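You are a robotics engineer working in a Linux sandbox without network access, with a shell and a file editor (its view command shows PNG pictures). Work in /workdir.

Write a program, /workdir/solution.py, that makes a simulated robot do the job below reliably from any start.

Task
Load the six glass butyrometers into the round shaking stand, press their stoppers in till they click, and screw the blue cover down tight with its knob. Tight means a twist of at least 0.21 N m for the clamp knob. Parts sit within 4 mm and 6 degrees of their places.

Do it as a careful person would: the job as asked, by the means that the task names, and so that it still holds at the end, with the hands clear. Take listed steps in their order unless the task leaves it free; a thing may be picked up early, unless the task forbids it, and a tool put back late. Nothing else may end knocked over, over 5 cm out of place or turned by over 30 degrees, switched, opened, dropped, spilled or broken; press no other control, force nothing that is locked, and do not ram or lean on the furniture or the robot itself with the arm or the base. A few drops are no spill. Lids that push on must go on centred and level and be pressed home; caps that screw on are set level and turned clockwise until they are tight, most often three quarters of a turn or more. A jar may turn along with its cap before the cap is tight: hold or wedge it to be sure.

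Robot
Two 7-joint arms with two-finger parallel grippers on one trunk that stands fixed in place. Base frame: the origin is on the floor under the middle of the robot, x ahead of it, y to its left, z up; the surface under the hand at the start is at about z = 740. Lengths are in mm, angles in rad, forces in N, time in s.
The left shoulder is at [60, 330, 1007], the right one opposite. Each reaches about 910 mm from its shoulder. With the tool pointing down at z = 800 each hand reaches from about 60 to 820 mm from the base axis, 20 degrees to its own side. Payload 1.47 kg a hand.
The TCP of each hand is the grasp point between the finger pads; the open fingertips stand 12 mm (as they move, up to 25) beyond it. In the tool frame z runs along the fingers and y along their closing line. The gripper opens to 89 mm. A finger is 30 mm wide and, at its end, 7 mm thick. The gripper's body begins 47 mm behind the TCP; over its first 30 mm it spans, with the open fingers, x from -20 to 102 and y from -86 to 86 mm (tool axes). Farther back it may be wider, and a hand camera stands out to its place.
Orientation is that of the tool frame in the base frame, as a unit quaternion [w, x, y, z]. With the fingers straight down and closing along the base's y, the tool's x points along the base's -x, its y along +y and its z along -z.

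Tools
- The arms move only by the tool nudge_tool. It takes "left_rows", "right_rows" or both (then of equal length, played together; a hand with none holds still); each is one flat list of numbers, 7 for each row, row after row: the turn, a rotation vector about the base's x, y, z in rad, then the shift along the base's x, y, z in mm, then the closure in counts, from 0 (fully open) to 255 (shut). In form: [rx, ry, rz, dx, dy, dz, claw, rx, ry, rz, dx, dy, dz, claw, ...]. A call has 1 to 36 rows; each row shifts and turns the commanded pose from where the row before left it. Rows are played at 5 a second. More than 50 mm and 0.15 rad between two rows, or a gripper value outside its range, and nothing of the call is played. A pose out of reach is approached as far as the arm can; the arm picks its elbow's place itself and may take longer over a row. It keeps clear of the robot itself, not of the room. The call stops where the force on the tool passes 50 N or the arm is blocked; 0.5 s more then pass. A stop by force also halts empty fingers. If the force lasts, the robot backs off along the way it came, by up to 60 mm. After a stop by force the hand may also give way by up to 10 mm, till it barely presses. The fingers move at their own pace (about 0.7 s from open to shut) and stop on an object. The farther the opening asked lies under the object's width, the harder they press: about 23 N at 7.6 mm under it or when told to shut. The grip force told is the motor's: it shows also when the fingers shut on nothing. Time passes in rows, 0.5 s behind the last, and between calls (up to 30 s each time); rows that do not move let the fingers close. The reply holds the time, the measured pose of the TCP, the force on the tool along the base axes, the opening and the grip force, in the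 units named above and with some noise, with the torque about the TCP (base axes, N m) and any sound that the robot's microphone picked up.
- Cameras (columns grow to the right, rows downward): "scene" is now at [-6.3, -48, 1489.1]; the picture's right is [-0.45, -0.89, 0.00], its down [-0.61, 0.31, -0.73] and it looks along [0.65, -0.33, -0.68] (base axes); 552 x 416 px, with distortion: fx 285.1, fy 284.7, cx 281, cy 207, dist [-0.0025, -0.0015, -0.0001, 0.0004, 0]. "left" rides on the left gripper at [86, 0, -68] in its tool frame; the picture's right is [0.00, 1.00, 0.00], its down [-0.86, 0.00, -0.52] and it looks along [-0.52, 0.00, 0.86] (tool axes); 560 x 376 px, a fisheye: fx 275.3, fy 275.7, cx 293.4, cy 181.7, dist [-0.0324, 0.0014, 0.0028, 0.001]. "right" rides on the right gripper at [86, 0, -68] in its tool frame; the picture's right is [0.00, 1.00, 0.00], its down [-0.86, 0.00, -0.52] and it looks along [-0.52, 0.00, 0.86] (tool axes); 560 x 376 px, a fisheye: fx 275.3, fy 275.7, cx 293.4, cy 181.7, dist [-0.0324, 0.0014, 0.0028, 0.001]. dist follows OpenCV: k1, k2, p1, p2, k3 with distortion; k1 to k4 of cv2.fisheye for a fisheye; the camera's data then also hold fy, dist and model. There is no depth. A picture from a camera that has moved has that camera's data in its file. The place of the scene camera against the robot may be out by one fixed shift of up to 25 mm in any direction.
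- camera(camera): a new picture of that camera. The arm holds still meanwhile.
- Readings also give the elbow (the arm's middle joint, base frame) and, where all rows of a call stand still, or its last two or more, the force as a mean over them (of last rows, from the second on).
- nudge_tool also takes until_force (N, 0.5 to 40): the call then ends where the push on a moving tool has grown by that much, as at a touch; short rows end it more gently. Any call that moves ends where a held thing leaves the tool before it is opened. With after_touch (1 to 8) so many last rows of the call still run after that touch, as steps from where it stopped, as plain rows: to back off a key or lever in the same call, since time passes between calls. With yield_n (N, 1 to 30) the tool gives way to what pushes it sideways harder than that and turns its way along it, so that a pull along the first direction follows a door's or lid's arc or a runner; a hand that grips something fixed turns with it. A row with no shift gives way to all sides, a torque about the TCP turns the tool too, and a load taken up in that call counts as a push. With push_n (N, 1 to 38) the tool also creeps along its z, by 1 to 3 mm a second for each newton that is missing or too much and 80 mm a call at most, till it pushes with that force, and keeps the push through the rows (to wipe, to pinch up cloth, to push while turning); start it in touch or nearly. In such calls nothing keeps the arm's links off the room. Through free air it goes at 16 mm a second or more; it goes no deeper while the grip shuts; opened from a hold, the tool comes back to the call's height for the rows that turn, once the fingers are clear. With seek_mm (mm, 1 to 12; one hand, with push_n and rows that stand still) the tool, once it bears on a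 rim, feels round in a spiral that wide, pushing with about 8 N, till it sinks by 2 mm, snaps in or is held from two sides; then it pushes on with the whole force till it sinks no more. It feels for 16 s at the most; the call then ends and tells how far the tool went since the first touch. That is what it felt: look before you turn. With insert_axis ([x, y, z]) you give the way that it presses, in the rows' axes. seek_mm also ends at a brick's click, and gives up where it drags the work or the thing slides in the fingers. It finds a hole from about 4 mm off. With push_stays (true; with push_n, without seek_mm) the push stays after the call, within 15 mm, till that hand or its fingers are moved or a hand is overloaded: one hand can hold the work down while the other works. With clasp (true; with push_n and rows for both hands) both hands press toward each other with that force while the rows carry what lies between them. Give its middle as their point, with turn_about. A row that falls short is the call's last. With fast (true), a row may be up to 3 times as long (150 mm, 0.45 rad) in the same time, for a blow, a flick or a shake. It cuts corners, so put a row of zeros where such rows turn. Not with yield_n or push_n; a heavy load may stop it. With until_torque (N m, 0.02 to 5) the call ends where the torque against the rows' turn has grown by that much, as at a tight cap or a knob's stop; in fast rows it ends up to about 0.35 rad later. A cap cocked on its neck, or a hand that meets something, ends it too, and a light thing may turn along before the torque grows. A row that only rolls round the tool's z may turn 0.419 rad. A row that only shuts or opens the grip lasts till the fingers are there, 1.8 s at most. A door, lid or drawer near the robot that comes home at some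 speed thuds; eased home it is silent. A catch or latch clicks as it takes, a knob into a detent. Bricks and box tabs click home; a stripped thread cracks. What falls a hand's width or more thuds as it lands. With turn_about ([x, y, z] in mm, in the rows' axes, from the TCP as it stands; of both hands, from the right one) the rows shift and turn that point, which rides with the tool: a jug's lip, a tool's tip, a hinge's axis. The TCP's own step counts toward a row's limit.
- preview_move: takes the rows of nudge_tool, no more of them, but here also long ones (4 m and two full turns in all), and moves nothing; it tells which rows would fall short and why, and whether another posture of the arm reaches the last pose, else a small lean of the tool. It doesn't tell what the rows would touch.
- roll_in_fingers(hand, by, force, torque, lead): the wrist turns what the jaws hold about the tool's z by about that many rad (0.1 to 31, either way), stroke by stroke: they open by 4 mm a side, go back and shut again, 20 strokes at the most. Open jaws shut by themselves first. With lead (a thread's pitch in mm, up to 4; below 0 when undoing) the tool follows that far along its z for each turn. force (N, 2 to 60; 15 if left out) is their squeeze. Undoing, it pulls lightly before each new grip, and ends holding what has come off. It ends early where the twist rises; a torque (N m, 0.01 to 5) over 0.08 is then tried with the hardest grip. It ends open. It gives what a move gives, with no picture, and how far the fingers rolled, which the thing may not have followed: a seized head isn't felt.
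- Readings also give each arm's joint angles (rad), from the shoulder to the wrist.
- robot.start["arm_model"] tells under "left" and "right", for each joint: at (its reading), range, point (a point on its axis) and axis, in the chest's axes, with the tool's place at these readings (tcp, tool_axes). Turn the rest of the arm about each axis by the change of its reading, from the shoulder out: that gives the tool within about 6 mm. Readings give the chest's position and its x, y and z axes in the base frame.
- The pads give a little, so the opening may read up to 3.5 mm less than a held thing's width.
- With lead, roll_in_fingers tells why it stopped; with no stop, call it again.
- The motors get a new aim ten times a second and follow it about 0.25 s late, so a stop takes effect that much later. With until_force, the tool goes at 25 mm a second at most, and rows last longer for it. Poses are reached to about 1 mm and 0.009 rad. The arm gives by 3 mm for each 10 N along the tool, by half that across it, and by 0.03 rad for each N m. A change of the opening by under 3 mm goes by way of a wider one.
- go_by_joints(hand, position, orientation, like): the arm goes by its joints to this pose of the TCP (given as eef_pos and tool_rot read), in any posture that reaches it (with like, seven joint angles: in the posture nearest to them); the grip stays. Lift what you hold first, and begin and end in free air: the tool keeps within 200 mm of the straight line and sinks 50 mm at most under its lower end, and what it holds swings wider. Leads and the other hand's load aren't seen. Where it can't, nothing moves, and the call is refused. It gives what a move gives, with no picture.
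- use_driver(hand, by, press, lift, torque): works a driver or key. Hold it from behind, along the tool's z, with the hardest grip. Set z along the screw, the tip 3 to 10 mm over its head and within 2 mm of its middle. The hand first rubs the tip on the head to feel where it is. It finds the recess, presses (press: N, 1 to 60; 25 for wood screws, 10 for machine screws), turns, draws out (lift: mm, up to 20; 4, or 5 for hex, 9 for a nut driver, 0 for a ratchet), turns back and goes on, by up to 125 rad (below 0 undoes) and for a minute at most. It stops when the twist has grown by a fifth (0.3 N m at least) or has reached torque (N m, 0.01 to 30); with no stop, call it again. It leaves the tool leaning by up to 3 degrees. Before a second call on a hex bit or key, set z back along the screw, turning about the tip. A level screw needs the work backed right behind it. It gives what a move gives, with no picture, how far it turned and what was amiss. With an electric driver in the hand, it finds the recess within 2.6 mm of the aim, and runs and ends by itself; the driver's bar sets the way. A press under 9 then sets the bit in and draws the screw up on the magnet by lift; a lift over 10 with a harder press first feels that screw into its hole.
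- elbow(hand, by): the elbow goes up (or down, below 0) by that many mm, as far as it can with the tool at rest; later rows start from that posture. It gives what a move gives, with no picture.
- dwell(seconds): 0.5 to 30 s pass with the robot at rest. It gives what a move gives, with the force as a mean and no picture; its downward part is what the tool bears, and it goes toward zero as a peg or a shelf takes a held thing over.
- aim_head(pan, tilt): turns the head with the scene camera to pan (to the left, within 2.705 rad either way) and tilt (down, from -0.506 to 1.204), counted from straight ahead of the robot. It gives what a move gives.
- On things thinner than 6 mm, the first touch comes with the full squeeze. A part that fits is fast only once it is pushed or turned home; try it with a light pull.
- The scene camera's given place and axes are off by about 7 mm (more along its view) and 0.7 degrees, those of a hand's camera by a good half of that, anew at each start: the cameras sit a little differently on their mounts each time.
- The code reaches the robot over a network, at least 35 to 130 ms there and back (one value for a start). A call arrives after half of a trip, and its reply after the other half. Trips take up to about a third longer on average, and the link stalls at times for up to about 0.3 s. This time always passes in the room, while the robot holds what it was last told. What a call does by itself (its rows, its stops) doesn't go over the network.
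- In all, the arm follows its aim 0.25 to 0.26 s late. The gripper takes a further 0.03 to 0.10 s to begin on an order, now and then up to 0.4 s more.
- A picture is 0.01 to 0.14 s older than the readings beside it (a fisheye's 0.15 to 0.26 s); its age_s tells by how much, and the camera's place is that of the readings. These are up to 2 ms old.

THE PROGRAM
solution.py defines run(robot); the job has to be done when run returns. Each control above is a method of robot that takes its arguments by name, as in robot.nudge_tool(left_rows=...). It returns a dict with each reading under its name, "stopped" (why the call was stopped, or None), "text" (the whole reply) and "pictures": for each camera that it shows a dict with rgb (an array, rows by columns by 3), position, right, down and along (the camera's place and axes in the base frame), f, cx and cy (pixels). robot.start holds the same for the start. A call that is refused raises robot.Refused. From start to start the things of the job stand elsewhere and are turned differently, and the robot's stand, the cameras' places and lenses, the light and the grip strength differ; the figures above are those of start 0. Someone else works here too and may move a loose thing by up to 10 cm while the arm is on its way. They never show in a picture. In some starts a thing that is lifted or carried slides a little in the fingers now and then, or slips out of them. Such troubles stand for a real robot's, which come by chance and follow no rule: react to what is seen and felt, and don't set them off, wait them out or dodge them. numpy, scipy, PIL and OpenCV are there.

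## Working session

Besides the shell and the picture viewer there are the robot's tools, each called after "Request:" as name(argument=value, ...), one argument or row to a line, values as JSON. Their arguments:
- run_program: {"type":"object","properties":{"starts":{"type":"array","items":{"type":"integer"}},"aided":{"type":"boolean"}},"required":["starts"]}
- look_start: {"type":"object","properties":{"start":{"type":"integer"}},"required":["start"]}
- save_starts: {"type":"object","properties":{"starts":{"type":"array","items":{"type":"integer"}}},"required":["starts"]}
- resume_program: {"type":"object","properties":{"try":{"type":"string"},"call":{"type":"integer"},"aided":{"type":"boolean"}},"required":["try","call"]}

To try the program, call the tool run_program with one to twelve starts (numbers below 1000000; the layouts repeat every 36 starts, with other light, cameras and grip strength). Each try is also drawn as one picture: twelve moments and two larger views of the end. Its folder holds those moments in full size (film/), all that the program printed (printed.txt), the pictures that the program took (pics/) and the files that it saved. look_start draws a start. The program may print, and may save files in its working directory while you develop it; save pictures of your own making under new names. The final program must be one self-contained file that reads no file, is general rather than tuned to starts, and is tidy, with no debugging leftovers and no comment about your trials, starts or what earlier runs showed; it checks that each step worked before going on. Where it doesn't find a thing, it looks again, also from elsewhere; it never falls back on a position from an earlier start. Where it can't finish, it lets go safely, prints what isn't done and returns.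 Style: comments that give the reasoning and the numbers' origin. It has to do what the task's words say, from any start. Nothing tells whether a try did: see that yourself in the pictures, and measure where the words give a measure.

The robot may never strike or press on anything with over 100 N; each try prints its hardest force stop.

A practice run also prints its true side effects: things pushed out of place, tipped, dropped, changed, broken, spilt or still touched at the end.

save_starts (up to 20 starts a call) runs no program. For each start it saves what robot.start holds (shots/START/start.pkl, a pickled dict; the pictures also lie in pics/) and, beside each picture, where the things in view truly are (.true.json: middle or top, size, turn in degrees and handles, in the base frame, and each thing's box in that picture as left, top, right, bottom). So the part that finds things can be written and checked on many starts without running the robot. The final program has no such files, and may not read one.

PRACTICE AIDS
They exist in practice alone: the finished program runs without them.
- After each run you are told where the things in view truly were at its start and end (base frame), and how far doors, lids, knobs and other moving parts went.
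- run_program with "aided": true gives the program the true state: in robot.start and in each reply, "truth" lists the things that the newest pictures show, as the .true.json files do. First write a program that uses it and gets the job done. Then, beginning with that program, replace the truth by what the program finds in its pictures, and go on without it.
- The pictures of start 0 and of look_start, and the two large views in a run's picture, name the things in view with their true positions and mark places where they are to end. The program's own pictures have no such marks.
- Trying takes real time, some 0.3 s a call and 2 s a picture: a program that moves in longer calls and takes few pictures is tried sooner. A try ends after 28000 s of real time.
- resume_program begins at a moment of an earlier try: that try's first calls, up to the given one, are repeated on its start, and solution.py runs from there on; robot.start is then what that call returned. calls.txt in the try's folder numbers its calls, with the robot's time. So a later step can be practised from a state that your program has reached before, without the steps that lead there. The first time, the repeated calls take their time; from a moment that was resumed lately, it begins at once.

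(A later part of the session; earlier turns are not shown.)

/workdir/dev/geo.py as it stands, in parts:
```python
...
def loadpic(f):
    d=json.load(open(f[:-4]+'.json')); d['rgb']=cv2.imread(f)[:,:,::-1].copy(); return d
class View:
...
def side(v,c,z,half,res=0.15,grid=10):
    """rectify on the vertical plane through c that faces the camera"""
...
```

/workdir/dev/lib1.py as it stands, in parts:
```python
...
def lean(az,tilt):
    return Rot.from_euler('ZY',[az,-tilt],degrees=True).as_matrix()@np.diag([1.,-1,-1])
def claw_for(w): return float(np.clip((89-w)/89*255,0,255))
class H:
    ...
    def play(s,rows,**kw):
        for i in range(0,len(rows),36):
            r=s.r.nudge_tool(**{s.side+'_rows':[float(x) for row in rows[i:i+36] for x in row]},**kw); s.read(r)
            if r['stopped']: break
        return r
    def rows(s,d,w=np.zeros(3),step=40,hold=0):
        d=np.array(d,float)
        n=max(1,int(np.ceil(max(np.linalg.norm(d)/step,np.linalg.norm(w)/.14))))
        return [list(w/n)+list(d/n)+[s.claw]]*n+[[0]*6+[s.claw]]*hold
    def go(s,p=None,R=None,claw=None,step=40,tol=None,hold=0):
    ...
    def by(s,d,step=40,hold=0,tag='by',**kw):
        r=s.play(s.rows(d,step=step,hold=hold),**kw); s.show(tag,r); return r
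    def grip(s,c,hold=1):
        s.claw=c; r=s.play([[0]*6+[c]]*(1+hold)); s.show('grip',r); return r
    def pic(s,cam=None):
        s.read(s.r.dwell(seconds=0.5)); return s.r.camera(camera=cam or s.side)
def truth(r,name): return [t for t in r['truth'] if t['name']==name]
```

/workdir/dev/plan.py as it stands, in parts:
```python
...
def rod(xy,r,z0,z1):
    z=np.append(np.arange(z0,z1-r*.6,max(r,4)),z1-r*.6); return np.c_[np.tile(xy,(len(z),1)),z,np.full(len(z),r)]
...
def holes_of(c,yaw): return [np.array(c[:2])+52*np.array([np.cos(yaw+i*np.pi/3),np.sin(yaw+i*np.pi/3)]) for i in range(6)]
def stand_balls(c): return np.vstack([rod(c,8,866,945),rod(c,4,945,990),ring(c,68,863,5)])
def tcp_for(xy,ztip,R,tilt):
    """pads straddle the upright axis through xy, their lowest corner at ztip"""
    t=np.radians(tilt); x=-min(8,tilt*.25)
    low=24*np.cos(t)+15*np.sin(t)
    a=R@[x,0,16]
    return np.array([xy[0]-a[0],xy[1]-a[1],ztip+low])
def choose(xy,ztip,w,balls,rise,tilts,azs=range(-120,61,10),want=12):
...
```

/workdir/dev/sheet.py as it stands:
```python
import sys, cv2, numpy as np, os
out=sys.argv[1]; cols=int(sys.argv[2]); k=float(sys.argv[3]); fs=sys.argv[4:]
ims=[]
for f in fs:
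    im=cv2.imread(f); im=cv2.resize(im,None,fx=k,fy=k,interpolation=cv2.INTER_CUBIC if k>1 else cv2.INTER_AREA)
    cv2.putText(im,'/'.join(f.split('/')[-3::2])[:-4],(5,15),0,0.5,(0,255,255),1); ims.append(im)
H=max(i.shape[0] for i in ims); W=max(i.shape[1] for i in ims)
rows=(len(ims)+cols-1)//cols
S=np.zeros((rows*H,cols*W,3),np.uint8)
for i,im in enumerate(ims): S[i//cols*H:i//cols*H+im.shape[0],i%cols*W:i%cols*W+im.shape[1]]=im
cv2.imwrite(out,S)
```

```bash
cd /workdir; cut -c1-260 $(ls -d runs/*|tail -1)/printed.txt
```

```text
go [ 400. -450. 1100.] 0 err [ 0.5 -1.1 -0.6] [ 0.     -0.0028 -0.    ] F [-0.2 -0.5  0.1] w 88.8 q [-0.64 -0.4   0.23  2.05  0.09  1.49  1.14] t 3.0 
go [ 480. -400. 1100.] 0 err [-0.2  2.  -0.6] [-0.0044  0.0029  0.0024] F [-0.8  0.8 -0.4] w 88.8 q [-0.33 -0.57  0.18  2.37 -0.    0.82  0.19] t 5.6 
TUBE 0 [ 555. -499.] [ 704.45493885 -385.93111629] 0 10 38.079555510335126 13.835478485004714
go [ 554.7 -499.  1050. ] 0 err [-1.7 -2.   2.7] [ 0.0005 -0.0057 -0.006 ] F [ 0.3 -0.5 -0.1] w 35.6 q [-0.31  0.01 -0.05  1.83  0.07  1.13 -0.38] t 7.7 
go [ 554.7 -499.   972.2] 5 err [-0.2  0.2 -0.7] [-0.0005 -0.0077  0.006 ] F [-0.1  0.4 -0.4] w 35.6 q [-0.3   0.05 -0.05  2.02  0.08  0.9  -0.4 ] t 13.3 
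go [ 554.7 -499.   942.2] 5 err [ 0.3 -0.5  0.3] [0.006  0.0023 0.0005] F [ 0.1 -0.3 -0.3] w 35.6 q [-0.3   0.09 -0.05  2.05  0.09  0.84 -0.41] t 17.8 
grip t 18.9 p [ 554.9 -499.5  942.7] F [ 0.2  0.3 -0.2] T [ 0.01 -0.01  0.04] w 18.2 22.6 
by t 19.8 p [ 556.2 -499.1  962.4] F [ 0.7  0.  -0.8] T [-0.01  0.02 -0.04] w 18.2 23.0 
go [ 554.7 -499.  1082.2] 0 err [ 0.5 -0.9 -1.6] [0.006  0.0023 0.0005] F [-0.3 -0.2 -0.9] w 18.2 q [-0.3   0.02 -0.06  1.74  0.07  1.23 -0.38] t 21.4 
go [ 679.4 -432.5 1082.2] 0 err [-0.5  0.5  0.4] [-0.006  -0.0057 -0.0005] F [-0.9 -0.4  0.4] w 18.2 q [-0.18  0.4   0.01  1.24  0.02  1.33 -0.17] t 23.1 
go [ 704.1 -385.9 1082.2] 3 err [ 0.3 -0.5  0.4] [ 0.0003  0.0003 -0.004 ] F [-0.8 -0.2 -0.4] w 18.2 q [-0.11  0.5   0.03  1.09  0.    1.38 -0.08] t 26.5 
([705.0, -386.0, 981.0], 0)
by t 32.1 p [ 702.7 -385.1  983.6] F [ 0.3 -0.1 -0.8] T [ 0.02 -0.01  0.03] w 18.2 22.8 
go [ 704.1 -385.9  980.2] 5 err [-0.9  1.  -0. ] [0.0016 0.0063 0.0042] F [-0.3 -0.4 -0.6] w 18.2 q [-0.11  0.47  0.03  1.42  0.    1.09 -0.09] t 36.7 
by t 39.2 p [ 704.4 -385.4  949.6] F [ 0.2 -1.  -0.8] T [ 0.   -0.02  0.01] w 18.2 23.2 
by t 42.3 p [ 703.9 -385.5  942.7] F [0.2 0.1 0.6] T [-0.03 -0.09  0.  ] w 18.2 23.0 stopped in row 13 (right hand): the force on the tool changed by as much as was asked; the commanded pose now lies on the row's line, as far along as the tool got
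grip t 43.4 p [ 703.9 -385.5  942.7] F [0.4 0.5 0.3] T [ 0.   -0.03  0.03] w 32.1 0.0 
go [ 703.9 -385.5 1002.7] 0 err [-2.1 -1.3  0.1] [ 0.0025  0.0023 -0.0058] F [-0.3 -0.4  0.4] w 32.1 q [-0.11  0.46  0.02  1.38  0.    1.14 -0.09] t 44.3 
([705.0, -386.0, 841.0], 0) ([655.0, -402.0, 865.0], 0)
go [ 682.  -386.7 1050. ] 0 err [-1.1  3.1 -0.6] [-0.0043 -0.0057  0.0036] F [0.1 0.2 0. ] w 32.1 q [-0.11  0.36  0.03  1.38  0.    1.22 -0.09] t 46.4 
TUBE 1 [ 608. -552.] [ 665.81140792 -351.13632476] -50 5 43.860464230794264 12.376200296313517
go [ 607.9 -551.9 1050. ] 0 err [ 3.5 -0.2  0.2] [ 0.0021 -0.002   0.0028] F [-0.6 -0.7 -0.3] w 36.1 q [-0.22  0.35 -0.18  1.37  0.03  1.35  0.47] t 48.4 
go [ 607.9 -551.9  971.2] 5 err [-0.5 -0.9  0.2] [0.0002 0.0033 0.0026] F [-0.5 -0.1  0.2] w 36.1 q [-0.22  0.35 -0.18  1.6   0.02  1.12  0.47] t 53.0 
go [ 607.9 -551.9  941.2] 5 err [ 1.1 -0.8 -1.1] [-0.003  -0.0042 -0.0044] F [ 0.2 -0.7  0.2] w 36.1 q [-0.22  0.38 -0.18  1.66  0.03  1.03  0.48] t 58.3 
grip t 60.4 p [ 608.2 -552.3  940.4] F [0.2 0.8 0.4] T [ 0.02 -0.02 -0.03] w 18.9 22.4 
by t 61.4 p [ 608.6 -552.5  958.5] F [-0.5 -0.2 -0.5] T [ 0.01 -0.01 -0.01] w 18.9 22.8 
go [ 607.9 -551.9 1081.2] 0 err [-0.7 -0.3 -2.2] [0.0002 0.0033 0.0026] F [ 0.2  0.  -1.3] w 18.9 q [-0.22  0.35 -0.19  1.29  0.03  1.43  0.47] t 62.9 
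go [ 616.8 -381.5 1081.2] 0 err [ 2.7  0.1 -0.7] [ 0.0004 -0.0012  0.0001] F [-0.7 -1.3 -0.6] w 18.9 q [ 0.01  0.25 -0.09  1.42 -0.04  1.41  0.8 ] t 64.8 
go [ 665.7 -351.  1081.2] 2 err [-0.1 -0.1  0.6] [-0.0005 -0.0031  0.0001] F [-0.5 -0.1 -0.8] w 18.9 q [ 0.04  0.44 -0.07  1.14 -0.03  1.5   0.85] t 67.5 
([665.0, -350.0, 983.0], 0)
by t 73.1 p [ 665.  -351.   982.4] F [-0.3  0.8 -0.2] T [ 0.01 -0.02  0.03] w 18.9 22.5 
go [ 665.7 -351.   979.2] 4 err [-0.4 -0.3 -0.3] [0.0012 0.0006 0.0009] F [-0.4 -0.8 -1.1] w 18.9 q [ 0.05  0.42 -0.08  1.48 -0.04  1.2   0.87] t 76.8 
by t 79.3 p [ 664.7 -351.   950. ] F [ 1.8 -0.2  0.2] T [ 0.01 -0.08  0.04] w 18.9 22.2 
by t 81.6 p [ 664.8 -350.9  944.4] F [ 1.5 -0.4 -0.7] T [-0.02 -0.04  0.02] w 18.2 23.0 stopped in row 9 (right hand): the force on the tool changed by as much as was asked; the commanded pose now lies on the row's line, as far along as the tool got
grip t 82.7 p [ 664.2 -350.5  945.6] F [ 1.   0.7 -0.8] T [-0.02  0.03  0.02] w 31.7 0.1 
go [ 664.2 -350.5 1005.6] 0 err [ 0.6 -0.2 -0.2] [ 0.0013 -0.0039  0.0002] F [-0.1  0.  -0.8] w 31.7 q [ 0.05  0.4  -0.08  1.42 -0.04  1.26  0.86] t 83.6 
([667.0, -351.0, 841.0], 0) ([655.0, -402.0, 865.0], 0)
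go [ 645.  -350.6 1050. ] 0 err [-1.8 -1.2  0.5] [-0.0006  0.0014 -0.    ] F [ 0.2  0.1 -0.3] w 31.7 q [ 0.05  0.33 -0.08  1.4  -0.04  1.36  0.86] t 85.8 
TUBE 2 [ 502. -446.] [ 693.64353092 -436.79479153] -40 10 35.792912518782146 12.256518449061844
go [ 501.8 -445.8 1050. ] 0 err [-1.  -1.1  1.1] [ 0.0031  0.0027 -0.005 ] F [ 0.3 -0.7  0. ] w 35.7 q [-0.04 -0.2  -0.16  2.06 -0.13  1.14  0.54] t 87.5 
go [ 501.8 -445.8  972.2] 3 err [-0.1 -0.5 -0.2] [-0.0012 -0.0019  0.0013] F [-0.3  0.4 -0.2] w 35.7 q [-0.05 -0.16 -0.17  2.24 -0.14  0.9   0.55] t 90.7 
go [ 501.8 -445.8  942.2] 1 err [-0.3 -0.2  0.5] [-0.0012 -0.0019  0.0013] F [-0.3 -0.1  0.9] w 35.7 q [-0.05 -0.12 -0.17  2.29 -0.14  0.82  0.56] t 92.2 
grip t 93.8 p [ 501.6 -446.   942.7] F [-0.1 -0.1  0.1] T [-0.01  0.02  0.  ] w 17.9 23.3 
by t 94.7 p [ 501.2 -444.4  961.7] F [ 0.1 -0.8 -0.4] T [-0.03 -0.01 -0.02] w 17.9 23.6 
go [ 501.8 -445.8 1082.2] 0 err [ 0.4 -0.2 -2.6] [-0.0012 -0.0019  0.0013] F [ 0.1  1.2 -0.1] w 17.9 q [-0.05 -0.21 -0.15  1.98 -0.12  1.22  0.53] t 96.4 
go [ 597.6 -441.2 1082.2] 0 err [ 1.  -0.1  3.1] [-0.0012 -0.0019  0.0013] F [-0.1 -0.8  0.1] w 17.9 q [-0.04  0.12 -0.14  1.6  -0.07  1.27  0.54] t 97.7 
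go [ 693.4 -436.6 1082.2] 1 err [ 0.1 -0.3 -0.5] [0.002  0.0012 0.0013] F [ 0.   0.2 -0.8] w 17.9 q [-0.05  0.51 -0.13  1.07 -0.03  1.42  0.54] t 100.6 
([693.0, -437.0, 981.0], 0)
by t 106.9 p [ 693.2 -439.5  981.8] F [ 0.4 -0.6 -0.6] T [ 0.02 -0.07 -0.02] w 17.9 22.5 
go [ 693.4 -436.6  980.2] 5 err [-1.1  0.4 -0. ] [-0.0006 -0.      0.0012] F [ 0.  -0.3 -0.3] w 17.9 q [-0.04  0.48 -0.13  1.41 -0.04  1.11  0.56] t 111.3 
by t 113.9 p [ 692.9 -436.7  950.2] F [ 0.9  0.  -1.2] T [ 0.01 -0.03 -0.02] w 17.9 23.4 
by t 116.7 p [ 692.9 -437.   942.6] F [ 0.6 -0.8  0. ] T [-0.01 -0.04 -0.02] w 17.9 23.1 stopped in row 11 (right hand): the force on the tool changed by as much as was asked; the commanded pose now lies on the row's line, as far along as the tool got
grip t 117.8 p [ 692.9 -437.   942.6] F [0.  0.7 0.5] T [-0.03 -0.02  0.02] w 32.1 0.1 
go [ 692.9 -437.  1002.6] 0 err [-3.2  1.8 -0.4] [-0.0007  0.0002  0.0038] F [ 0.2 -0.1 -0.7] w 32.1 q [-0.04  0.46 -0.13  1.38 -0.04  1.16  0.56] t 118.7 
([693.0, -437.0, 841.0], 0) ([655.0, -402.0, 865.0], 0)
go [ 669.7 -435.4 1050. ] 0 err [0.2 0.5 0.1] [-0.0006 -0.      0.0012] F [-0.4  0.  -1. ] w 32.1 q [-0.03  0.38 -0.14  1.36 -0.04  1.26  0.55] t 120.8 
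TUBE 3 [ 495. -559.] [ 616.35646908 -367.20520847] 10 5 91.33013706375641 12.376200296313542
go [ 494.9 -559.  1050. ] 0 err [2.  1.5 1.7] [0.0043 0.0013 0.0001] F [1.1 0.2 0.1] w 36.2 q [-0.3  -0.01 -0.21  1.82  0.06  1.26 -0.7 ] t 122.7 
go [ 494.9 -559.   971.2] 2 err [ 0.5  0.1 -0. ] [-0.0014 -0.0012 -0.0022] F [ 0.2 -0.3  0. ] w 36.2 q [-0.3   0.02 -0.21  2.02  0.07  1.03 -0.71] t 125.3 
go [ 494.9 -559.   941.2] 1 err [-0.1  0.2  0.1] [ 0.0005  0.0009 -0.0041] F [0.1 0.  0.5] w 36.2 q [-0.3   0.05 -0.21  2.08  0.08  0.95 -0.72] t 126.9 
grip t 128.2 p [ 495.1 -558.   941.1] F [ 0.  -0.8  0.4] T [-0.01  0.    0.  ] w 17.8 23.4 
by t 129.2 p [ 494.4 -557.9  961. ] F [ 0.2  0.  -0.4] T [ 0.01 -0.01 -0.01] w 17.8 23.1 
go [ 494.9 -559.  1081.2] 0 err [0.7 1.8 0.2] [0.002  0.0031 0.004 ] F [ 0.1 -0.4 -1.7] w 17.8 q [-0.29 -0.01 -0.21  1.74  0.05  1.35 -0.69] t 130.7 
go [ 555.5 -463.1 1081.2] 0 err [-0.6  0.2 -2. ] [-0.0035 -0.0014 -0.0003] F [ 0.9 -0.1 -1. ] w 17.8 q [-0.18  0.04 -0.1   1.69  0.04  1.33 -0.46] t 132.2 
go [ 616.2 -367.2 1081.2] 5 err [-0.6  0.7  0.1] [0.0021 0.0031 0.002 ] F [-0.6 -0.2 -1.5] w 17.8 q [-0.06  0.21 -0.01  1.48  0.03  1.38 -0.26] t 137.5 
([614.0, -367.0, 982.0], 1)
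by t 143.1 p [ 614.9 -366.   982.1] F [-0.6  0.1 -0.7] T [ 0.01  0.01 -0.02] w 17.8 22.7 
go [ 616.2 -367.2  979.2] 5 err [ 0.4 -0.5 -0.3] [-0.0034 -0.0034  0.0017] F [ 0.2  0.3 -0.7] w 17.8 q [-0.06  0.22 -0.01  1.75  0.03  1.08 -0.26] t 147.6 
by t 150.2 p [ 616.6 -366.8  947.7] F [0.5 1.1 0.8] T [ 0.12 -0.1   0.01] w 17.8 23.3 
by t 152.9 p [ 617.8 -367.2  941.2] F [-0.5 -0.5  0.6] T [ 0.04  0.02 -0.02] w 17.8 22.6 stopped in row 11 (right hand): the force on the tool changed by as much as was asked; the commanded pose now lies on the row's line, as far along as the tool got
grip t 154.0 p [ 617.8 -367.2  941.1] F [ 0.5  0.1 -0.1] T [ 0.    0.04 -0.01] w 32.4 0.0 
go [ 617.8 -367.2 1001.1] 0 err [-0.9  1.3  0.5] [ 0.0026 -0.0029  0.002 ] F [ 0.  -0.2 -0.9] w 32.4 q [-0.06  0.21 -0.01  1.7   0.03  1.14 -0.26] t 155.0 
([617.0, -367.0, 841.0], 1) ([655.0, -402.0, 865.0], 0)
go [ 597.5 -365.7 1050. ] 0 err [-1.4 -0.7 -1.3] [ 0.0026 -0.0029  0.002 ] F [ 0.7  0.5 -0.1] w 32.4 q [-0.06  0.12 -0.01  1.68  0.03  1.25 -0.26] t 157.0 
TUBE 4 [ 548. -612.] [ 644.18859208 -452.86367524] 20 10 74.20733290913029 13.366708277471016
go [ 547.7 -612.1 1050. ] 0 err [-1.1 -0.2  1.1] [-0.0038  0.0012 -0.0085] F [-0.3  0.   0.3] w 35.9 q [-0.39  0.2  -0.22  1.59  0.19  1.25 -0.99] t 159.3 
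go [ 547.7 -612.1  972.2] 5 err [-0.  -0.3 -0.3] [ 0.0044 -0.0036  0.0003] F [0.1 0.1 0.2] w 35.9 q [-0.39  0.24 -0.21  1.77  0.22  1.05 -1.04] t 163.9 
go [ 547.7 -612.1  942.2] 5 err [-0.8 -0.4  0.5] [ 0.0044 -0.0036  0.0003] F [0.2 0.3 0.1] w 35.9 q [-0.39  0.26 -0.2   1.82  0.24  0.97 -1.06] t 168.4 
grip t 169.6 p [ 546.9 -612.5  942.5] F [-0.3  0.3 -0.6] T [ 0.01 -0.01  0.  ] w 16.9 23.2 
by t 170.5 p [ 546.1 -613.5  961.9] F [ 0.5  0.3 -0.6] T [-0.01 -0.04  0.01] w 16.9 22.8 
go [ 547.7 -612.1 1082.2] 0 err [ 0.7  0.8 -1.3] [ 0.0005  0.0078 -0.0017] F [ 0.8 -0.3 -1.3] w 16.9 q [-0.39  0.22 -0.22  1.48  0.19  1.36 -0.98] t 172.1 
go [ 595.8 -532.5 1082.2] 0 err [-1.4  0.8  1.4] [-0.0043  0.0009 -0.0023] F [ 0.8  0.  -0.3] w 16.9 q [-0.28  0.22 -0.15  1.48  0.16  1.32 -0.8 ] t 173.4 
go [ 643.9 -453.  1082.2] 5 err [ 0.  -0.6  0.1] [-0.0016 -0.0047  0.0017] F [ 0.   0.1 -0.7] w 16.9 q [-0.18  0.3  -0.09  1.37  0.13  1.32 -0.63] t 178.4 
([645.0, -453.0, 981.0], 0)
by t 184.1 p [ 643.5 -454.3  983.4] F [-1.1  0.2 -0.9] T [-0.02 -0.02 -0.02] w 16.9 22.7 
go [ 643.9 -453.   980.2] 5 err [ 0.6 -1.4 -0.4] [-0.001  -0.0046 -0.0061] F [ 0.4 -1.2 -1.2] w 16.9 q [-0.17  0.31 -0.08  1.65  0.14  1.04 -0.65] t 188.5 
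by t 191.0 p [ 644.5 -453.5  950.3] F [-2.1  1.6 -0.5] T [0.16 0.13 0.02] w 16.9 22.8 
by t 193.8 p [ 643.5 -454.1  942.6] F [-0.9  1.2  0.1] T [ 0.07 -0.03 -0.01] w 16.9 22.6 stopped in row 11 (right hand): the force on the tool changed by as much as was asked; the commanded pose now lies on the row's line, as far along as the tool got
grip t 195.1 p [ 643.4 -454.6  942.5] F [0.1 0.3 0.6] T [ 0.01 -0.03 -0.02] w 32.1 0.2 
go [ 643.4 -454.6 1002.5] 0 err [ 2.3 -1.  -1.8] [-0.0011  0.0035  0.002 ] F [ 0.8 -0.6 -0.5] w 32.1 q [-0.18  0.31 -0.08  1.59  0.14  1.11 -0.66] t 196.1 
([643.0, -453.0, 841.0], 0) ([655.0, -402.0, 865.0], 0)
go [ 625.9 -455.5 1050. ] 0 err [-0.6  1.2 -0.8] [ 0.003  -0.0079  0.002 ] F [-0.1 -0.3  0. ] w 32.1 q [-0.18  0.22 -0.09  1.58  0.13  1.2  -0.65] t 198.1 
TUBE 5 [ 442. -506.] [ 605.54506115 -418.06888371] -40 10 111.55666467720619 12.256518449061844
go [ 441.8 -505.8 1050. ] 0 err [-1.4  1.9  0.6] [-0.0011 -0.002  -0.0006] F [0.2 0.3 0.2] w 36.1 q [-0.28 -0.34 -0.11  2.19 -0.1   1.13  0.35] t 200.4 
go [ 441.8 -505.8  972.2] 2 err [ 0.2 -0.4 -0.3] [-0.0029 -0.0013 -0.0007] F [0.1 0.3 0.1] w 36.1 q [-0.28 -0.29 -0.12  2.37 -0.11  0.89  0.36] t 202.8 
go [ 441.8 -505.8  942.2] 5 err [-0.3 -1.2 -0. ] [-0.0002  0.0062 -0.001 ] F [-0.5 -0.3 -1. ] w 36.1 q [-0.28 -0.25 -0.13  2.42 -0.11  0.81  0.36] t 207.2 
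grip t 208.5 p [ 441.5 -507.1  942.3] F [ 0.6  1.  -0.3] T [ 0.02 -0.01  0.  ] w 18.1 22.7 
by t 209.5 p [ 442.2 -506.5  961.2] F [-0.1 -0.5 -0.8] T [-0.01  0.01 -0.04] w 18.1 22.8 
go [ 441.8 -505.8 1082.2] 0 err [ 0.1 -0.2 -0.9] [ 0.0028 -0.0011  0.0079] F [ 0.7 -1.  -1. ] w 18.1 q [-0.27 -0.34 -0.12  2.1  -0.09  1.22  0.33] t 211.0 
go [ 523.5 -461.8 1082.2] 0 err [0.3 0.  1.3] [ 0.0034 -0.0015 -0.0003] F [-0.3  0.  -0.4] w 18.1 q [-0.22 -0.12 -0.03  1.88 -0.08  1.22  0.48] t 212.4 
go [ 605.3 -417.9 1082.2] 5 err [ 0.3 -0.1  0.1] [ 0.004   0.0004 -0.0004] F [-0.1  1.1 -1.5] w 18.1 q [-0.16  0.13  0.04  1.59 -0.1   1.27  0.6 ] t 217.5 
([606.0, -416.0, 981.0], 1)
by t 223.2 p [ 605.8 -418.2  981.4] F [ 0.   0.5 -0.8] T [-0.01  0.01  0.02] w 18.1 23.7 
go [ 605.3 -417.9  980.2] 5 err [-0.1  0.9  1.1] [ 0.0013 -0.0071 -0.0001] F [-0.7 -1.  -1. ] w 18.1 q [-0.15  0.15  0.03  1.86 -0.12  0.98  0.63] t 227.6 
by t 230.1 p [ 605.9 -418.1  950.9] F [-1.   0.2 -0.1] T [0.06 0.1  0.01] w 18.1 22.4 
by t 233.3 p [ 606.1 -417.9  942.4] F [-0.1 -0.5  0.1] T [-0.06  0.02  0.03] w 18.1 22.6 stopped in row 13 (right hand): the force on the tool changed by as much as was asked; the commanded pose now lies on the row's line, as far along as the tool got
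grip t 234.4 p [ 606.1 -417.9  942.4] F [ 0.9 -0.5 -1. ] T [0.01 0.02 0.  ] w 32.0 0.1 
go [ 606.1 -417.9 1002.4] 0 err [1.4 3.3 1.5] [ 0.0022  0.0011 -0.0005] F [-0.1 -0.2 -0.7] w 32.0 q [-0.14  0.15  0.03  1.79 -0.11  1.06  0.63] t 235.3 
([606.0, -417.0, 841.0], 0) ([655.0, -402.0, 865.0], 0)
go [ 587.5 -415.  1050. ] 0 err [ 0.9 -1.9 -1.5] [0.0035 0.001  0.0085] F [-1.   0.1 -0.2] w 32.0 q [-0.15  0.07  0.02  1.76 -0.1   1.16  0.6 ] t 237.3 
```

```bash
cd /workdir; cat dev/lib1.py > solution.py; cat >> solution.py <<'E'
def run(robot):
    h=H(robot)
    def test(tag,d,w,n=1,reps=6):
        E=[];A=[]
        for i in range(reps):
            sg=1 if i%4 in(0,3) else -1
            p,R=h.p.copy(),h.R.copy()
            h.play([[*(sg*np.array(w)/n),*(sg*np.array(d)/n),0]]*n)
            E.append(h.p-p-sg*np.array(d)); A.append(Rot.from_matrix(h.R@R.T).as_rotvec()-sg*np.array(w))
        print(tag,d,w,n,'pos',np.round(E,1).tolist(),'rot',np.round(np.array(A)*1000).astype(int).tolist())
    h.go([560,-400,1100])
    for s in (.3,1,2,3,5,10,30): test('shift',[s,0,0],[0,0,0])
    test('shift',[0,0,10],[0,0,0],10)
    test('shift',[0,0,30],[0,0,0],10)
    for a in (.001,.002,.004,.008,.03): test('turn',[0,0,0],[a,0,0])
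    test('turn',[0,0,0],[.008,0,0],8)
E
```

```text
(no output)
```

Request:
run_program(
  starts=[0],
  aided=true,
)

```text
start 0: the program ran to its end; ended at 100 s after 91 calls; force stops 0; side effects: none; picture: runs/007_start0/film.png
truly, at the start (base frame, mm): shaking stand middle [655.0, -402.0, 865.0], turned -162.0 degrees; butyrometer middle [502.0, -446.0, 841.0], turned -135.0 degrees; butyrometer middle [442.0, -506.0, 841.0], turned -135.0 degrees; butyrometer middle [555.0, -499.0, 841.0], turned -135.0 degrees; butyrometer middle [495.0, -559.0, 841.0], turned -135.0 degrees; butyrometer middle [608.0, -552.0, 841.0], turned -135.0 degrees; butyrometer middle [548.0, -612.0, 841.0], turned -135.0 degrees; stand cover middle [850.0, -271.0, 755.0], turned -125.0 degrees; rubber stopper middle [646.0, -172.0, 759.0], turned -135.0 degrees; rubber stopper middle [688.0, -130.0, 759.0], turned -135.0 degrees; rubber stopper middle [682.0, -209.0, 759.0], turned -135.0 degrees; rubber stopper middle [725.0, -166.0, 759.0], turned -135.0 degrees; rubber stopper middle [719.0, -246.0, 759.0], turned -135.0 degrees; rubber stopper middle [762.0, -203.0, 759.0], turned -135.0 degrees; clamp knob middle [778.0, -122.0, 751.0], turned -125.0 degrees
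truly, at the end (base frame, mm): shaking stand middle [655.0, -402.0, 865.0], turned -162.0 degrees; butyrometer middle [502.0, -446.0, 841.0], turned -135.0 degrees; butyrometer middle [442.0, -506.0, 841.0], turned -135.0 degrees; butyrometer middle [555.0, -499.0, 841.0], turned -135.0 degrees; butyrometer middle [495.0, -559.0, 841.0], turned -135.0 degrees; butyrometer middle [608.0, -552.0, 841.0], turned -135.0 degrees; butyrometer middle [548.0, -612.0, 841.0], turned -135.0 degrees; stand cover middle [850.0, -271.0, 755.0], turned -125.0 degrees; rubber stopper middle [646.0, -172.0, 759.0], turned -135.0 degrees; rubber stopper middle [688.0, -130.0, 759.0], turned -135.0 degrees; rubber stopper middle [682.0, -209.0, 759.0], turned -135.0 degrees; rubber stopper middle [725.0, -166.0, 759.0], turned -135.0 degrees; rubber stopper middle [719.0, -246.0, 759.0], turned -135.0 degrees; rubber stopper middle [762.0, -203.0, 759.0], turned -135.0 degrees; clamp knob middle [778.0, -122.0, 751.0], turned -125.0 degrees
4], [-0.8, 0.3, -1.1]] rot [[0, 0, 0], [0, 0, 0], [0, 0, 0], [2, 2, 0], [-2, -2, 0], [0, 0, 0]]
shift [5, 0, 0] [0, 0, 0] 1 pos [[0.1, 0.1, 0.6], [-0.2, -0.7, -1.0], [-0.8, -0.2, -0.5], [0.5, -0.1, 1.8], [-1.0, 1.0, -0.3], [0.3, -0.6, -0.7]] rot [[0, 0, 0], [0, 0, 0], [0, 2, 0], [0, -2, 0], [0, 0, 0], [0, 0, 0]]
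shift [10, 0, 0] [0, 0, 0] 1 pos [[0.2, 0.9, 0.0], [-0.1, -0.6, 0.5], [0.8, -0.5, -0.6], [-0.5, 0.8, 1.3], [0.2, 1.4, 0.1], [1.3, -1.9, -1.1]] rot [[0, 2, 0], [0, -2, 0], [0, 2, 0], [0, 0, 0], [0, 0, 0], [0, -2, 0]]
shift [30, 0, 0] [0, 0, 0] 1 pos [[1.0, 2.1, 1.4], [-0.2, -0.4, 0.3], [0.8, -1.6, 0.1], [-1.9, 2.4, 0.6], [-1.4, -1.9, -0.6], [-1.1, 1.9, -0.7]] rot [[2, 2, 0], [-2, -2, 0], [0, 0, 0], [0, 0, 0], [0, 0, 0], [0, 0, 0]]
shift [0, 0, 10] [0, 0, 0] 10 pos [[2.1, -2.8, -1.9], [0.1, 1.0, 1.3], [-0.3, -1.1, 0.1], [0.6, 0.5, -0.7], [-0.1, 0.6, 0.1], [-0.7, 0.0, 0.0]] rot [[0, 0, 0], [0, 0, 0], [0, 0, 0], [0, 0, 0], [0, 0, 0], [0, 0, 0]]
shift [0, 0, 30] [0, 0, 0] 10 pos [[-0.1, -0.5, -1.1], [0.1, 0.6, 1.0], [-0.2, -0.9, -0.6], [1.0, -0.1, 0.2], [-1.2, 0.4, 0.4], [1.3, -1.1, -0.6]] rot [[0, 0, 0], [0, 2, 0], [0, -2, 0], [0, 0, 0], [0, 0, 0], [0, 0, 0]]
turn [0, 0, 0] [0.001, 0, 0] 1 pos [[-1.1, 0.7, 0.3], [0.3, 0.8, 1.2], [-0.3, -0.9, -0.5], [0.9, -0.5, -1.0], [0.4, 1.1, 0.2], [0.0, -0.1, -0.1]] rot [[-1, 0, 0], [1, 0, 0], [1, 0, 0], [-1, 0, 0], [-1, 0, 0], [1, 0, 0]]
turn [0, 0, 0] [0.002, 0, 0] 1 pos [[0.0, 0.0, 0.1], [-0.1, 0.0, 0.0], [-1.1, 0.5, 0.1], [0.1, 0.0, 0.0], [0.0, 0.0, 0.0], [-0.5, -1.0, -0.2]] rot [[-2, 0, 0], [2, 0, 0], [2, 0, 0], [-2, 0, 0], [-2, 0, 0], [2, 0, 0]]
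turn [0, 0, 0] [0.004, 0, 0] 1 pos [[0.2, 0.1, 1.3], [0.0, 0.0, -0.1], [0.0, 0.0, 0.0], [0.0, 0.0, 0.0], [0.0, 0.0, 0.0], [0.0, 0.0, 0.0]] rot [[-4, 0, 0], [4, 0, 0], [4, 0, 0], [-4, 0, 0], [-4, 0, 0], [4, 0, 0]]
turn [0, 0, 0] [0.008, 0, 0] 1 pos [[0.6, 0.9, -0.1], [-0.7, 0.6, 0.1], [0.7, -0.1, 1.1], [0.0, -0.1, 0.0], [0.0, -0.1, -1.0], [0.0, 0.1, 0.0]] rot [[0, -4, 0], [0, 4, 0], [2, 6, 0], [-2, -6, 0], [0, -4, 0], [0, 4, 0]]
turn [0, 0, 0] [0.03, 0, 0] 1 pos [[0.4, -1.0, 0.2], [0.3, 0.3, -0.1], [-0.5, -0.1, -1.2], [0.3, 0.0, -0.1], [0.0, -0.2, 0.3], [0.2, -0.2, -0.5]] rot [[-2, 4, 2], [-2, -6, -2], [6, 4, 0], [-6, -4, 2], [-2, 2, 0], [6, 0, -2]]
turn [0, 0, 0] [0.008, 0, 0] 8 pos [[-0.1, 0.1, 0.5], [-0.4, 0.6, 0.1], [0.8, -0.4, 0.0], [-0.3, -0.4, 0.9], [-1.3, 1.1, -1.2], [0.1, -0.2, 0.3]] rot [[2, 2, 2], [2, -2, -2], [-2, 6, 0], [2, -6, 0], [-2, -2, 2], [2, 4, -2]]
```

```bash
cd /workdir; head -5 runs/007_start0/printed.txt
```

```text
go [ 560. -400. 1100.] 0 err [ 1.5  1.7 -1. ] [ 0.002  0.004 -0.002] F [-0.2 -1.   0.3] w 88.8 q [-0.7   0.13  0.62  1.53 -0.07  1.5   3.06] t 2.0 
shift [0.3, 0, 0] [0, 0, 0] 1 pos [[-1.5, 0.3, 0.0], [0.1, -0.9, 0.1], [-0.6, -1.2, 1.1], [-0.3, 0.2, 0.0], [-0.3, 0.0, -0.1], [0.3, 0.0, 0.1]] rot [[-2, -4, 2], [0, 0, 0], [0, 0, 0], [0, 0, 0], [0, 0, 0], [0, 0, 0]]
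shift [1, 0, 0] [0, 0, 0] 1 pos [[0.6, 0.6, -0.2], [-0.3, -0.7, 0.2], [0.1, 0.5, 0.0], [0.5, 0.7, -0.3], [-0.2, -0.5, -0.2], [-0.4, -0.7, 0.6]] rot [[2, 2, 0], [-2, -2, 0], [0, 0, 0], [2, 2, 0], [0, 0, 0], [-2, -2, 0]]
shift [2, 0, 0] [0, 0, 0] 1 pos [[-0.2, 0.1, -1.2], [0.8, -0.4, 1.0], [-0.5, -0.1, 0.0], [-0.4, 0.7, -0.3], [1.0, 0.2, 0.2], [0.8, -0.7, -0.2]] rot [[2, 2, 0], [-2, -2, 0], [0, 0, 0], [2, 2, 0], [0, 0, 0], [-2, -2, 0]]
shift [3, 0, 0] [0, 0, 0] 1 pos [[0.1, 0.1, 0.4], [0.0, -0.2, -0.9], [0.0, 0.0, 1.1], [0.0, 0.5, -1.3], [0.1, -0.3, 1.4], [-0.8, 0.3, -1.1]] rot [[0, 0, 0], [0, 0, 0], [0, 0, 0], [2, 2, 0], [-2, -2, 0], [0, 0, 0]]
```

```bash
cd /workdir; cat >> dev/lib1.py <<'E'
def fine(h,off,target,tol=.6,n=6,tag='fine'):
    for k in range(n):
        e=np.array(target)-(h.p+h.R@off)
        if np.hypot(*e[:2])<tol and abs(e[2])<1.2: break
        h.play(h.rows(e))
    e=np.array(target)-(h.p+h.R@off)
    print(tag,k,'err',np.round(-e,1),'F',h.f,'t',h.last['t'])
E
cat dev/lib1.py dev/plan.py > solution.py; cat >> solution.py <<'E'
def run(robot):
    print(robot.start.keys())
    h=H(robot,claw=claw_for(34)); l=H(robot,'left')
    c=np.array([655,-402.]); Hs=holes_of(c,np.radians(-162.2))
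    B=np.vstack([stand_balls(c)]+[rod(e,11,866,950) for e in Hs])
    S=[(646,-172),(688,-130),(682,-209),(725,-166),(719,-246),(762,-203)]
    for i in (0,1):
        o=Hs[i*3]; B=np.vstack([stand_balls(c)]+[rod(e,11,866,950) for e in Hs if e is not o])
        _,az,t,rm,g,a=choose(o,938,32,B,60,range(5,21,5),range(-60,41,10)); R=lean(az,t); print(az,t,rm,g)
        p=tcp_for(S[i],762,R,t); top=np.r_[S[i],772]
        h.go([p[0]-20,p[1],1050],R); h.go(p+[0,0,60],R); h.pic(); h.go(p+[0,0,20],R); fine(h,np.zeros(3),p); h.pic()
        h.grip(255); off=h.R.T@(top-h.p); h.by([0,0,25],5); h.pic()
        h.go([p[0]-20,p[1],1050],R)
        if i==0:
            h.go([540,-290,1000],R)
            l.go([448,300,1100],lean(90,0)); l.go([448,200,1100],lean(0,20)); l.go([500,-20,1000],lean(-90,100))
            l.go([500,-210,900],lean(-60,125)); l.pic(); h.pic()
            h.go([540,-290,1050],R)
        q=np.r_[o,936+26+2]
        h.go(q-R@off+[0,0,60],R); h.go(q-R@off+[0,0,10],R); fine(h,off,q); h.pic()
        if i==0: l.pic()
        for k in range(26):
            r=h.by([0,0,-1],1,hold=2,tag='top %.1f'%(h.p+h.R@off)[2])
            if h.f[2]>36 or r['stopped'] or 'click' in r['text']: break
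        h.pic()
        if i==0: l.pic()
        h.grip(claw_for(32)); h.go(h.p+[0,0,50],R); r=h.pic(); print(truth(r,'rubber stopper'))
        if i==0: l.pic(); l.go([480,50,1000],lean(-90,100))
        h.go([h.p[0]-20,h.p[1],1050],R)
E
```

```text
(no output)
```

Request:
resume_program(
  try="006_start0",
  call=210,
  aided=true,
)

```text
start 0: the program crashed; ended at 308 s after 70 calls; force stops 0; side effects: none; picture: runs/008_start0/film.png
truly, at the start (base frame, mm): shaking stand middle [655.0, -402.0, 865.0], turned -162.0 degrees; butyrometer middle [502.0, -446.0, 841.0], turned -135.0 degrees; butyrometer middle [442.0, -506.0, 841.0], turned -135.0 degrees; butyrometer middle [555.0, -499.0, 841.0], turned -135.0 degrees; butyrometer middle [495.0, -559.0, 841.0], turned -135.0 degrees; butyrometer middle [608.0, -552.0, 841.0], turned -135.0 degrees; butyrometer middle [548.0, -612.0, 841.0], turned -135.0 degrees; stand cover middle [850.0, -271.0, 755.0], turned -125.0 degrees; rubber stopper middle [646.0, -172.0, 759.0], turned -135.0 degrees; rubber stopper middle [688.0, -130.0, 759.0], turned -135.0 degrees; rubber stopper middle [682.0, -209.0, 759.0], turned -135.0 degrees; rubber stopper middle [725.0, -166.0, 759.0], turned -135.0 degrees; rubber stopper middle [719.0, -246.0, 759.0], turned -135.0 degrees; rubber stopper middle [762.0, -203.0, 759.0], turned -135.0 degrees; clamp knob middle [778.0, -122.0, 751.0], turned -125.0 degrees
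truly, at the end (base frame, mm): shaking stand middle [655.0, -402.0, 865.0], turned -162.0 degrees; butyrometer middle [694.0, -437.0, 841.0], turned -135.0 degrees; butyrometer middle [606.0, -417.0, 841.0], turned -135.0 degrees; butyrometer middle [705.0, -385.0, 841.0], turned -135.0 degrees; butyrometer middle [617.0, -367.0, 841.0], turned -135.0 degrees; butyrometer middle [667.0, -351.0, 841.0], turned -134.0 degrees; butyrometer middle [644.0, -452.0, 841.0], turned -135.0 degrees; stand cover middle [850.0, -271.0, 755.0], turned -125.0 degrees; rubber stopper middle [606.0, -417.0, 937.0], turned -136.0 degrees; rubber stopper middle [688.0, -130.0, 759.0], turned -135.0 degrees; rubber stopper middle [682.0, -209.0, 759.0], turned -135.0 degrees; rubber stopper middle [725.0, -166.0, 759.0], turned -135.0 degrees; rubber stopper middle [719.0, -246.0, 759.0], turned -135.0 degrees; rubber stopper middle [762.0, -203.0, 759.0], turned -135.0 degrees; clamp knob middle [778.0, -122.0, 751.0], turned -125.0 degrees; leaflet middle [974.0, -458.0, 873.0], turned -141.0 degrees
 0.01] w 20.0 22.8 
top 950.9 t 293.4 p [ 605.8 -417.5  965. ] F [0.5 0.4 3.6] T [-0.02  0.05  0.  ] w 20.0 23.0 heard: snap
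top 949.7 t 294.6 p [ 605.5 -418.   965.1] F [-0.8  0.2  4.8] T [0.02 0.03 0.01] w 20.0 22.4 
top 949.8 t 295.7 p [ 605.2 -417.5  965.1] F [-0.4 -0.7  6.2] T [0.   0.03 0.  ] w 20.0 22.6 
top 949.8 t 296.8 p [ 606.  -417.7  965.1] F [-0.2 -0.2  7.2] T [-0.04  0.06  0.  ] w 20.0 22.6 
top 949.8 t 298.1 p [ 606.  -417.8  965.1] F [-0.7 -1.3  9.3] T [-0.07  0.06 -0.04] w 20.0 22.9 
top 949.8 t 299.3 p [ 606.2 -417.8  965.1] F [-0.7 -0.3 10.3] T [-0.06  0.1   0.01] w 20.0 23.0 
top 949.8 t 300.4 p [ 606.8 -417.8  965.2] F [-1.4 -0.6 11.5] T [-0.11  0.13 -0.02] w 20.0 22.9 
top 949.9 t 301.5 p [ 606.9 -418.2  965.1] F [-1.   0.2 13.5] T [-0.06  0.09 -0.02] w 20.0 22.5 
top 949.8 t 302.7 p [ 606.8 -418.6  964.9] F [-2.4 -0.2 13.3] T [-0.02  0.11  0.  ] w 20.0 23.0 
top 949.6 t 303.8 p [ 606.8 -418.4  964.9] F [-2.  -1.6 15.4] T [-0.04  0.13 -0.02] w 20.0 23.3 
grip t 307.5 p [ 606.9 -418.3  964.7] F [ 0.8 -0.6 -0.4] T [-0.01  0.   -0.02] w 31.7 0.1 
t: 308.5
left_eef_pos: [502.8, -208.6, 901.9]
left_tool_rot: [0.443, 0.401, -0.233, 0.768]
left_force: [0.5, 0.7, 0.0]
left_torque: [0.04, 0.01, -0.01]
left_grip_width: 88.9
left_grip_force: 0.0
left_joint angles: [0.817, 0.99, -0.01, 1.833, 2.943, 1.869, -3.058]
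left_elbow: [247.1, 131.9, 1125.7]
right_eef_pos: [603.9, -417.8, 1004.6]
right_tool_rot: [0.014, 0.94, -0.34, 0.038]
right_force: [-0.2, 0.7, -0.7]
right_torque: [-0.02, -0.03, 0.0]
right_grip_width: 31.7
right_grip_force: 0.0
right_joint angles: [-0.098, 0.197, -0.051, 1.705, -0.035, 1.171, 0.56]
right_elbow: [167.3, -343.4, 1280.9]
right joints allow a turn about the tool's z of: [2.443, -3.665]
chest position: [0.1, -0.0, 1006.9]
chest axes: [[1.0, 0.0, -0.0001], [0.0, 1.0, 0.0001], [0.0001, -0.0001, 1.0]]
head pan, tilt: [-0.464, 0.752]
Traceback (most recent call last):
  File "solution.py", line 117, in run
    h.grip(claw_for(32)); h.go(h.p+[0,0,50],R); r=h.pic(); print(truth(r,'rubber stopper'))
                          ~~~~^^^^^^^^^^^^^^^^
  File "solution.py", line 34, in go
    print(r['text']); raise RuntimeError('move failed')
                      ^^^^^^^^^^^^^^^^^^^^^^^^^^^^^^^^^
RuntimeError: move failed
```

```bash
cd /workdir; cut -c1-230 $(ls -d runs/*|tail -1)/printed.txt | grep -v "^go"
```

```text
dict_keys(['stopped', 'text', 't', 'left_eef_pos', 'left_tool_rot', 'left_force', 'left_torque', 'left_grip_width', 'left_grip_force', 'left_joint angles', 'left_elbow', 'right_eef_pos', 'right_tool_rot', 'right_force', 'right_tor
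-40 5 123.67961011764919 12.438420052470551
fine 5 err [ 0.  -0.6  0.2] F [-0.1 -0.2 -0.2] t 242.9
grip t 245.3 p [ 645.9 -172.5  787.3] F [ 0.4 -0.1  0.1] T [-0.02 -0.02  0.04] w 20.0 22.6 
by t 246.9 p [ 645.9 -172.3  811.5] F [ 0.2  0.5 -0.1] T [0.   0.   0.03] w 20.0 23.0 
fine 4 err [ 0.4 -0.1  0.5] F [0.  0.8 0. ] t 272.0
top 963.2 t 275.2 p [ 605.4 -418.4  978.6] F [ 0.2  0.1 -0.3] T [ 0.    0.   -0.01] w 20.0 22.9 
top 963.3 t 276.4 p [ 605.4 -418.4  978.6] F [ 0.2 -0.7  0. ] T [-0.01 -0.01  0.01] w 20.0 23.3 
top 963.3 t 277.5 p [ 605.7 -418.6  977.3] F [-0.1  0.1 -0.4] T [0.01 0.   0.03] w 20.0 23.2 
top 962.0 t 278.6 p [ 605.7 -418.6  975.9] F [ 0.8  0.4 -1. ] T [0.   0.03 0.02] w 20.0 22.8 
top 960.6 t 279.8 p [ 605.7 -418.6  975.1] F [-0.1  0.3  0.5] T [ 0.    0.   -0.02] w 20.0 22.7 
top 959.8 t 280.9 p [ 605.6 -418.7  973.9] F [-0.7 -0.1  0.1] T [ 0.    0.01 -0.02] w 20.0 23.0 
top 958.6 t 282.1 p [ 605.7 -418.7  973.1] F [-0.7  0.   1. ] T [-0.02  0.01 -0.02] w 20.0 23.5 
top 957.8 t 283.2 p [ 605.7 -418.7  973.2] F [0.5 0.  0.4] T [ 0.   -0.01  0.01] w 20.0 23.2 
top 957.9 t 284.3 p [ 605.7 -418.5  971.8] F [-0.4  0.6  0. ] T [0.   0.02 0.  ] w 20.0 23.0 
top 956.5 t 285.5 p [ 605.7 -418.6  970.7] F [-0.7  0.   0. ] T [-0.02  0.    0.  ] w 20.0 22.6 
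top 955.4 t 286.6 p [ 605.7 -418.9  968.6] F [-0.3 -0.3  0.1] T [-0.01 -0.03 -0.01] w 20.0 22.8 
top 953.3 t 287.7 p [ 604.8 -418.3  967.9] F [-0.2  0.3  0.1] T [-0.02 -0.01 -0.01] w 20.0 22.8 
top 952.6 t 288.9 p [ 604.8 -418.3  967.8] F [-1.6 -0.7  0.5] T [0. 0. 0.] w 20.0 23.2 
top 952.5 t 290.0 p [ 604.6 -418.3  966.7] F [-0.5 -0.8 -0.2] T [-0.03  0.02  0.01] w 20.0 23.3 
top 951.4 t 291.1 p [ 604.6 -418.3  966.3] F [0.3 0.1 0.8] T [0.03 0.   0.06] w 20.0 22.9 
top 951.0 t 292.3 p [ 604.6 -418.3  966.2] F [-0.3  0.4  2.5] T [ 0.01 -0.03  0.01] w 20.0 22.8 
top 950.9 t 293.4 p [ 605.8 -417.5  965. ] F [0.5 0.4 3.6] T [-0.02  0.05  0.  ] w 20.0 23.0 heard: snap
top 949.7 t 294.6 p [ 605.5 -418.   965.1] F [-0.8  0.2  4.8] T [0.02 0.03 0.01] w 20.0 22.4 
top 949.8 t 295.7 p [ 605.2 -417.5  965.1] F [-0.4 -0.7  6.2] T [0.   0.03 0.  ] w 20.0 22.6 
top 949.8 t 296.8 p [ 606.  -417.7  965.1] F [-0.2 -0.2  7.2] T [-0.04  0.06  0.  ] w 20.0 22.6 
top 949.8 t 298.1 p [ 606.  -417.8  965.1] F [-0.7 -1.3  9.3] T [-0.07  0.06 -0.04] w 20.0 22.9 
top 949.8 t 299.3 p [ 606.2 -417.8  965.1] F [-0.7 -0.3 10.3] T [-0.06  0.1   0.01] w 20.0 23.0 
top 949.8 t 300.4 p [ 606.8 -417.8  965.2] F [-1.4 -0.6 11.5] T [-0.11  0.13 -0.02] w 20.0 22.9 
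top 949.9 t 301.5 p [ 606.9 -418.2  965.1] F [-1.   0.2 13.5] T [-0.06  0.09 -0.02] w 20.0 22.5 
top 949.8 t 302.7 p [ 606.8 -418.6  964.9] F [-2.4 -0.2 13.3] T [-0.02  0.11  0.  ] w 20.0 23.0 
top 949.6 t 303.8 p [ 606.8 -418.4  964.9] F [-2.  -1.6 15.4] T [-0.04  0.13 -0.02] w 20.0 23.3 
grip t 307.5 p [ 606.9 -418.3  964.7] F [ 0.8 -0.6 -0.4] T [-0.01  0.   -0.02] w 31.7 0.1 
t: 308.5
left_eef_pos: [502.8, -208.6, 901.9]
left_tool_rot: [0.443, 0.401, -0.233, 0.768]
left_force: [0.5, 0.7, 0.0]
left_torque: [0.04, 0.01, -0.01]
left_grip_width: 88.9
left_grip_force: 0.0
left_joint angles: [0.817, 0.99, -0.01, 1.833, 2.943, 1.869, -3.058]
left_elbow: [247.1, 131.9, 1125.7]
right_eef_pos: [603.9, -417.8, 1004.6]
right_tool_rot: [0.014, 0.94, -0.34, 0.038]
right_force: [-0.2, 0.7, -0.7]
right_torque: [-0.02, -0.03, 0.0]
right_grip_width: 31.7
right_grip_force: 0.0
right_joint angles: [-0.098, 0.197, -0.051, 1.705, -0.035, 1.171, 0.56]
right_elbow: [167.3, -343.4, 1280.9]
right joints allow a turn about the tool's z of: [2.443, -3.665]
chest position: [0.1, -0.0, 1006.9]
chest axes: [[1.0, 0.0, -0.0001], [0.0, 1.0, 0.0001], [0.0001, -0.0001, 1.0]]
head pan, tilt: [-0.464, 0.752]
Traceback (most recent call last):
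  File "solution.py", line 117, in run
    h.grip(claw_for(32)); h.go(h.p+[0,0,50],R); r=h.pic(); print(truth(r,'rubber stopper'))
                          ~~~~^^^^^^^^^^^^^^^^
  File "solution.py", line 34, in go
    print(r['text']); raise RuntimeError('move failed')
                      ^^^^^^^^^^^^^^^^^^^^^^^^^^^^^^^^^
RuntimeError: move failed
```

```bash
cd /workdir; P=runs/008_start0/pics; F=($(ls $P/*.png | grep -v /000_)); echo ${F[@]}; python dev/sheet.py v/a.png 3 1.15 ${F[@]: -9}; cat > dev/m4.py <<E
import sys; sys.path.insert(0,'dev')
from geo import *
import glob
F=sorted(glob.glob('$P/*left.png'))[-3:]
v=[View(loadpic(f)) for f in F]
cv2.imwrite('v/b.png',np.hstack([side(v[0],(540,-290),980,35,0.12,5),side(v[1],(605.5,-418),950,35,0.12,5),side(v[2],(605.5,-418),950,35,0.12,5)]))
E
python dev/m4.py
```

```text
runs/008_start0/pics/247_right.png runs/008_start0/pics/257_right.png runs/008_start0/pics/261_right.png runs/008_start0/pics/270_left.png runs/008_start0/pics/272_right.png runs/008_start0/pics/282_right.png runs/008_start0/pics/284_left.png runs/008_start0/pics/314_right.png runs/008_start0/pics/316_left.png
```

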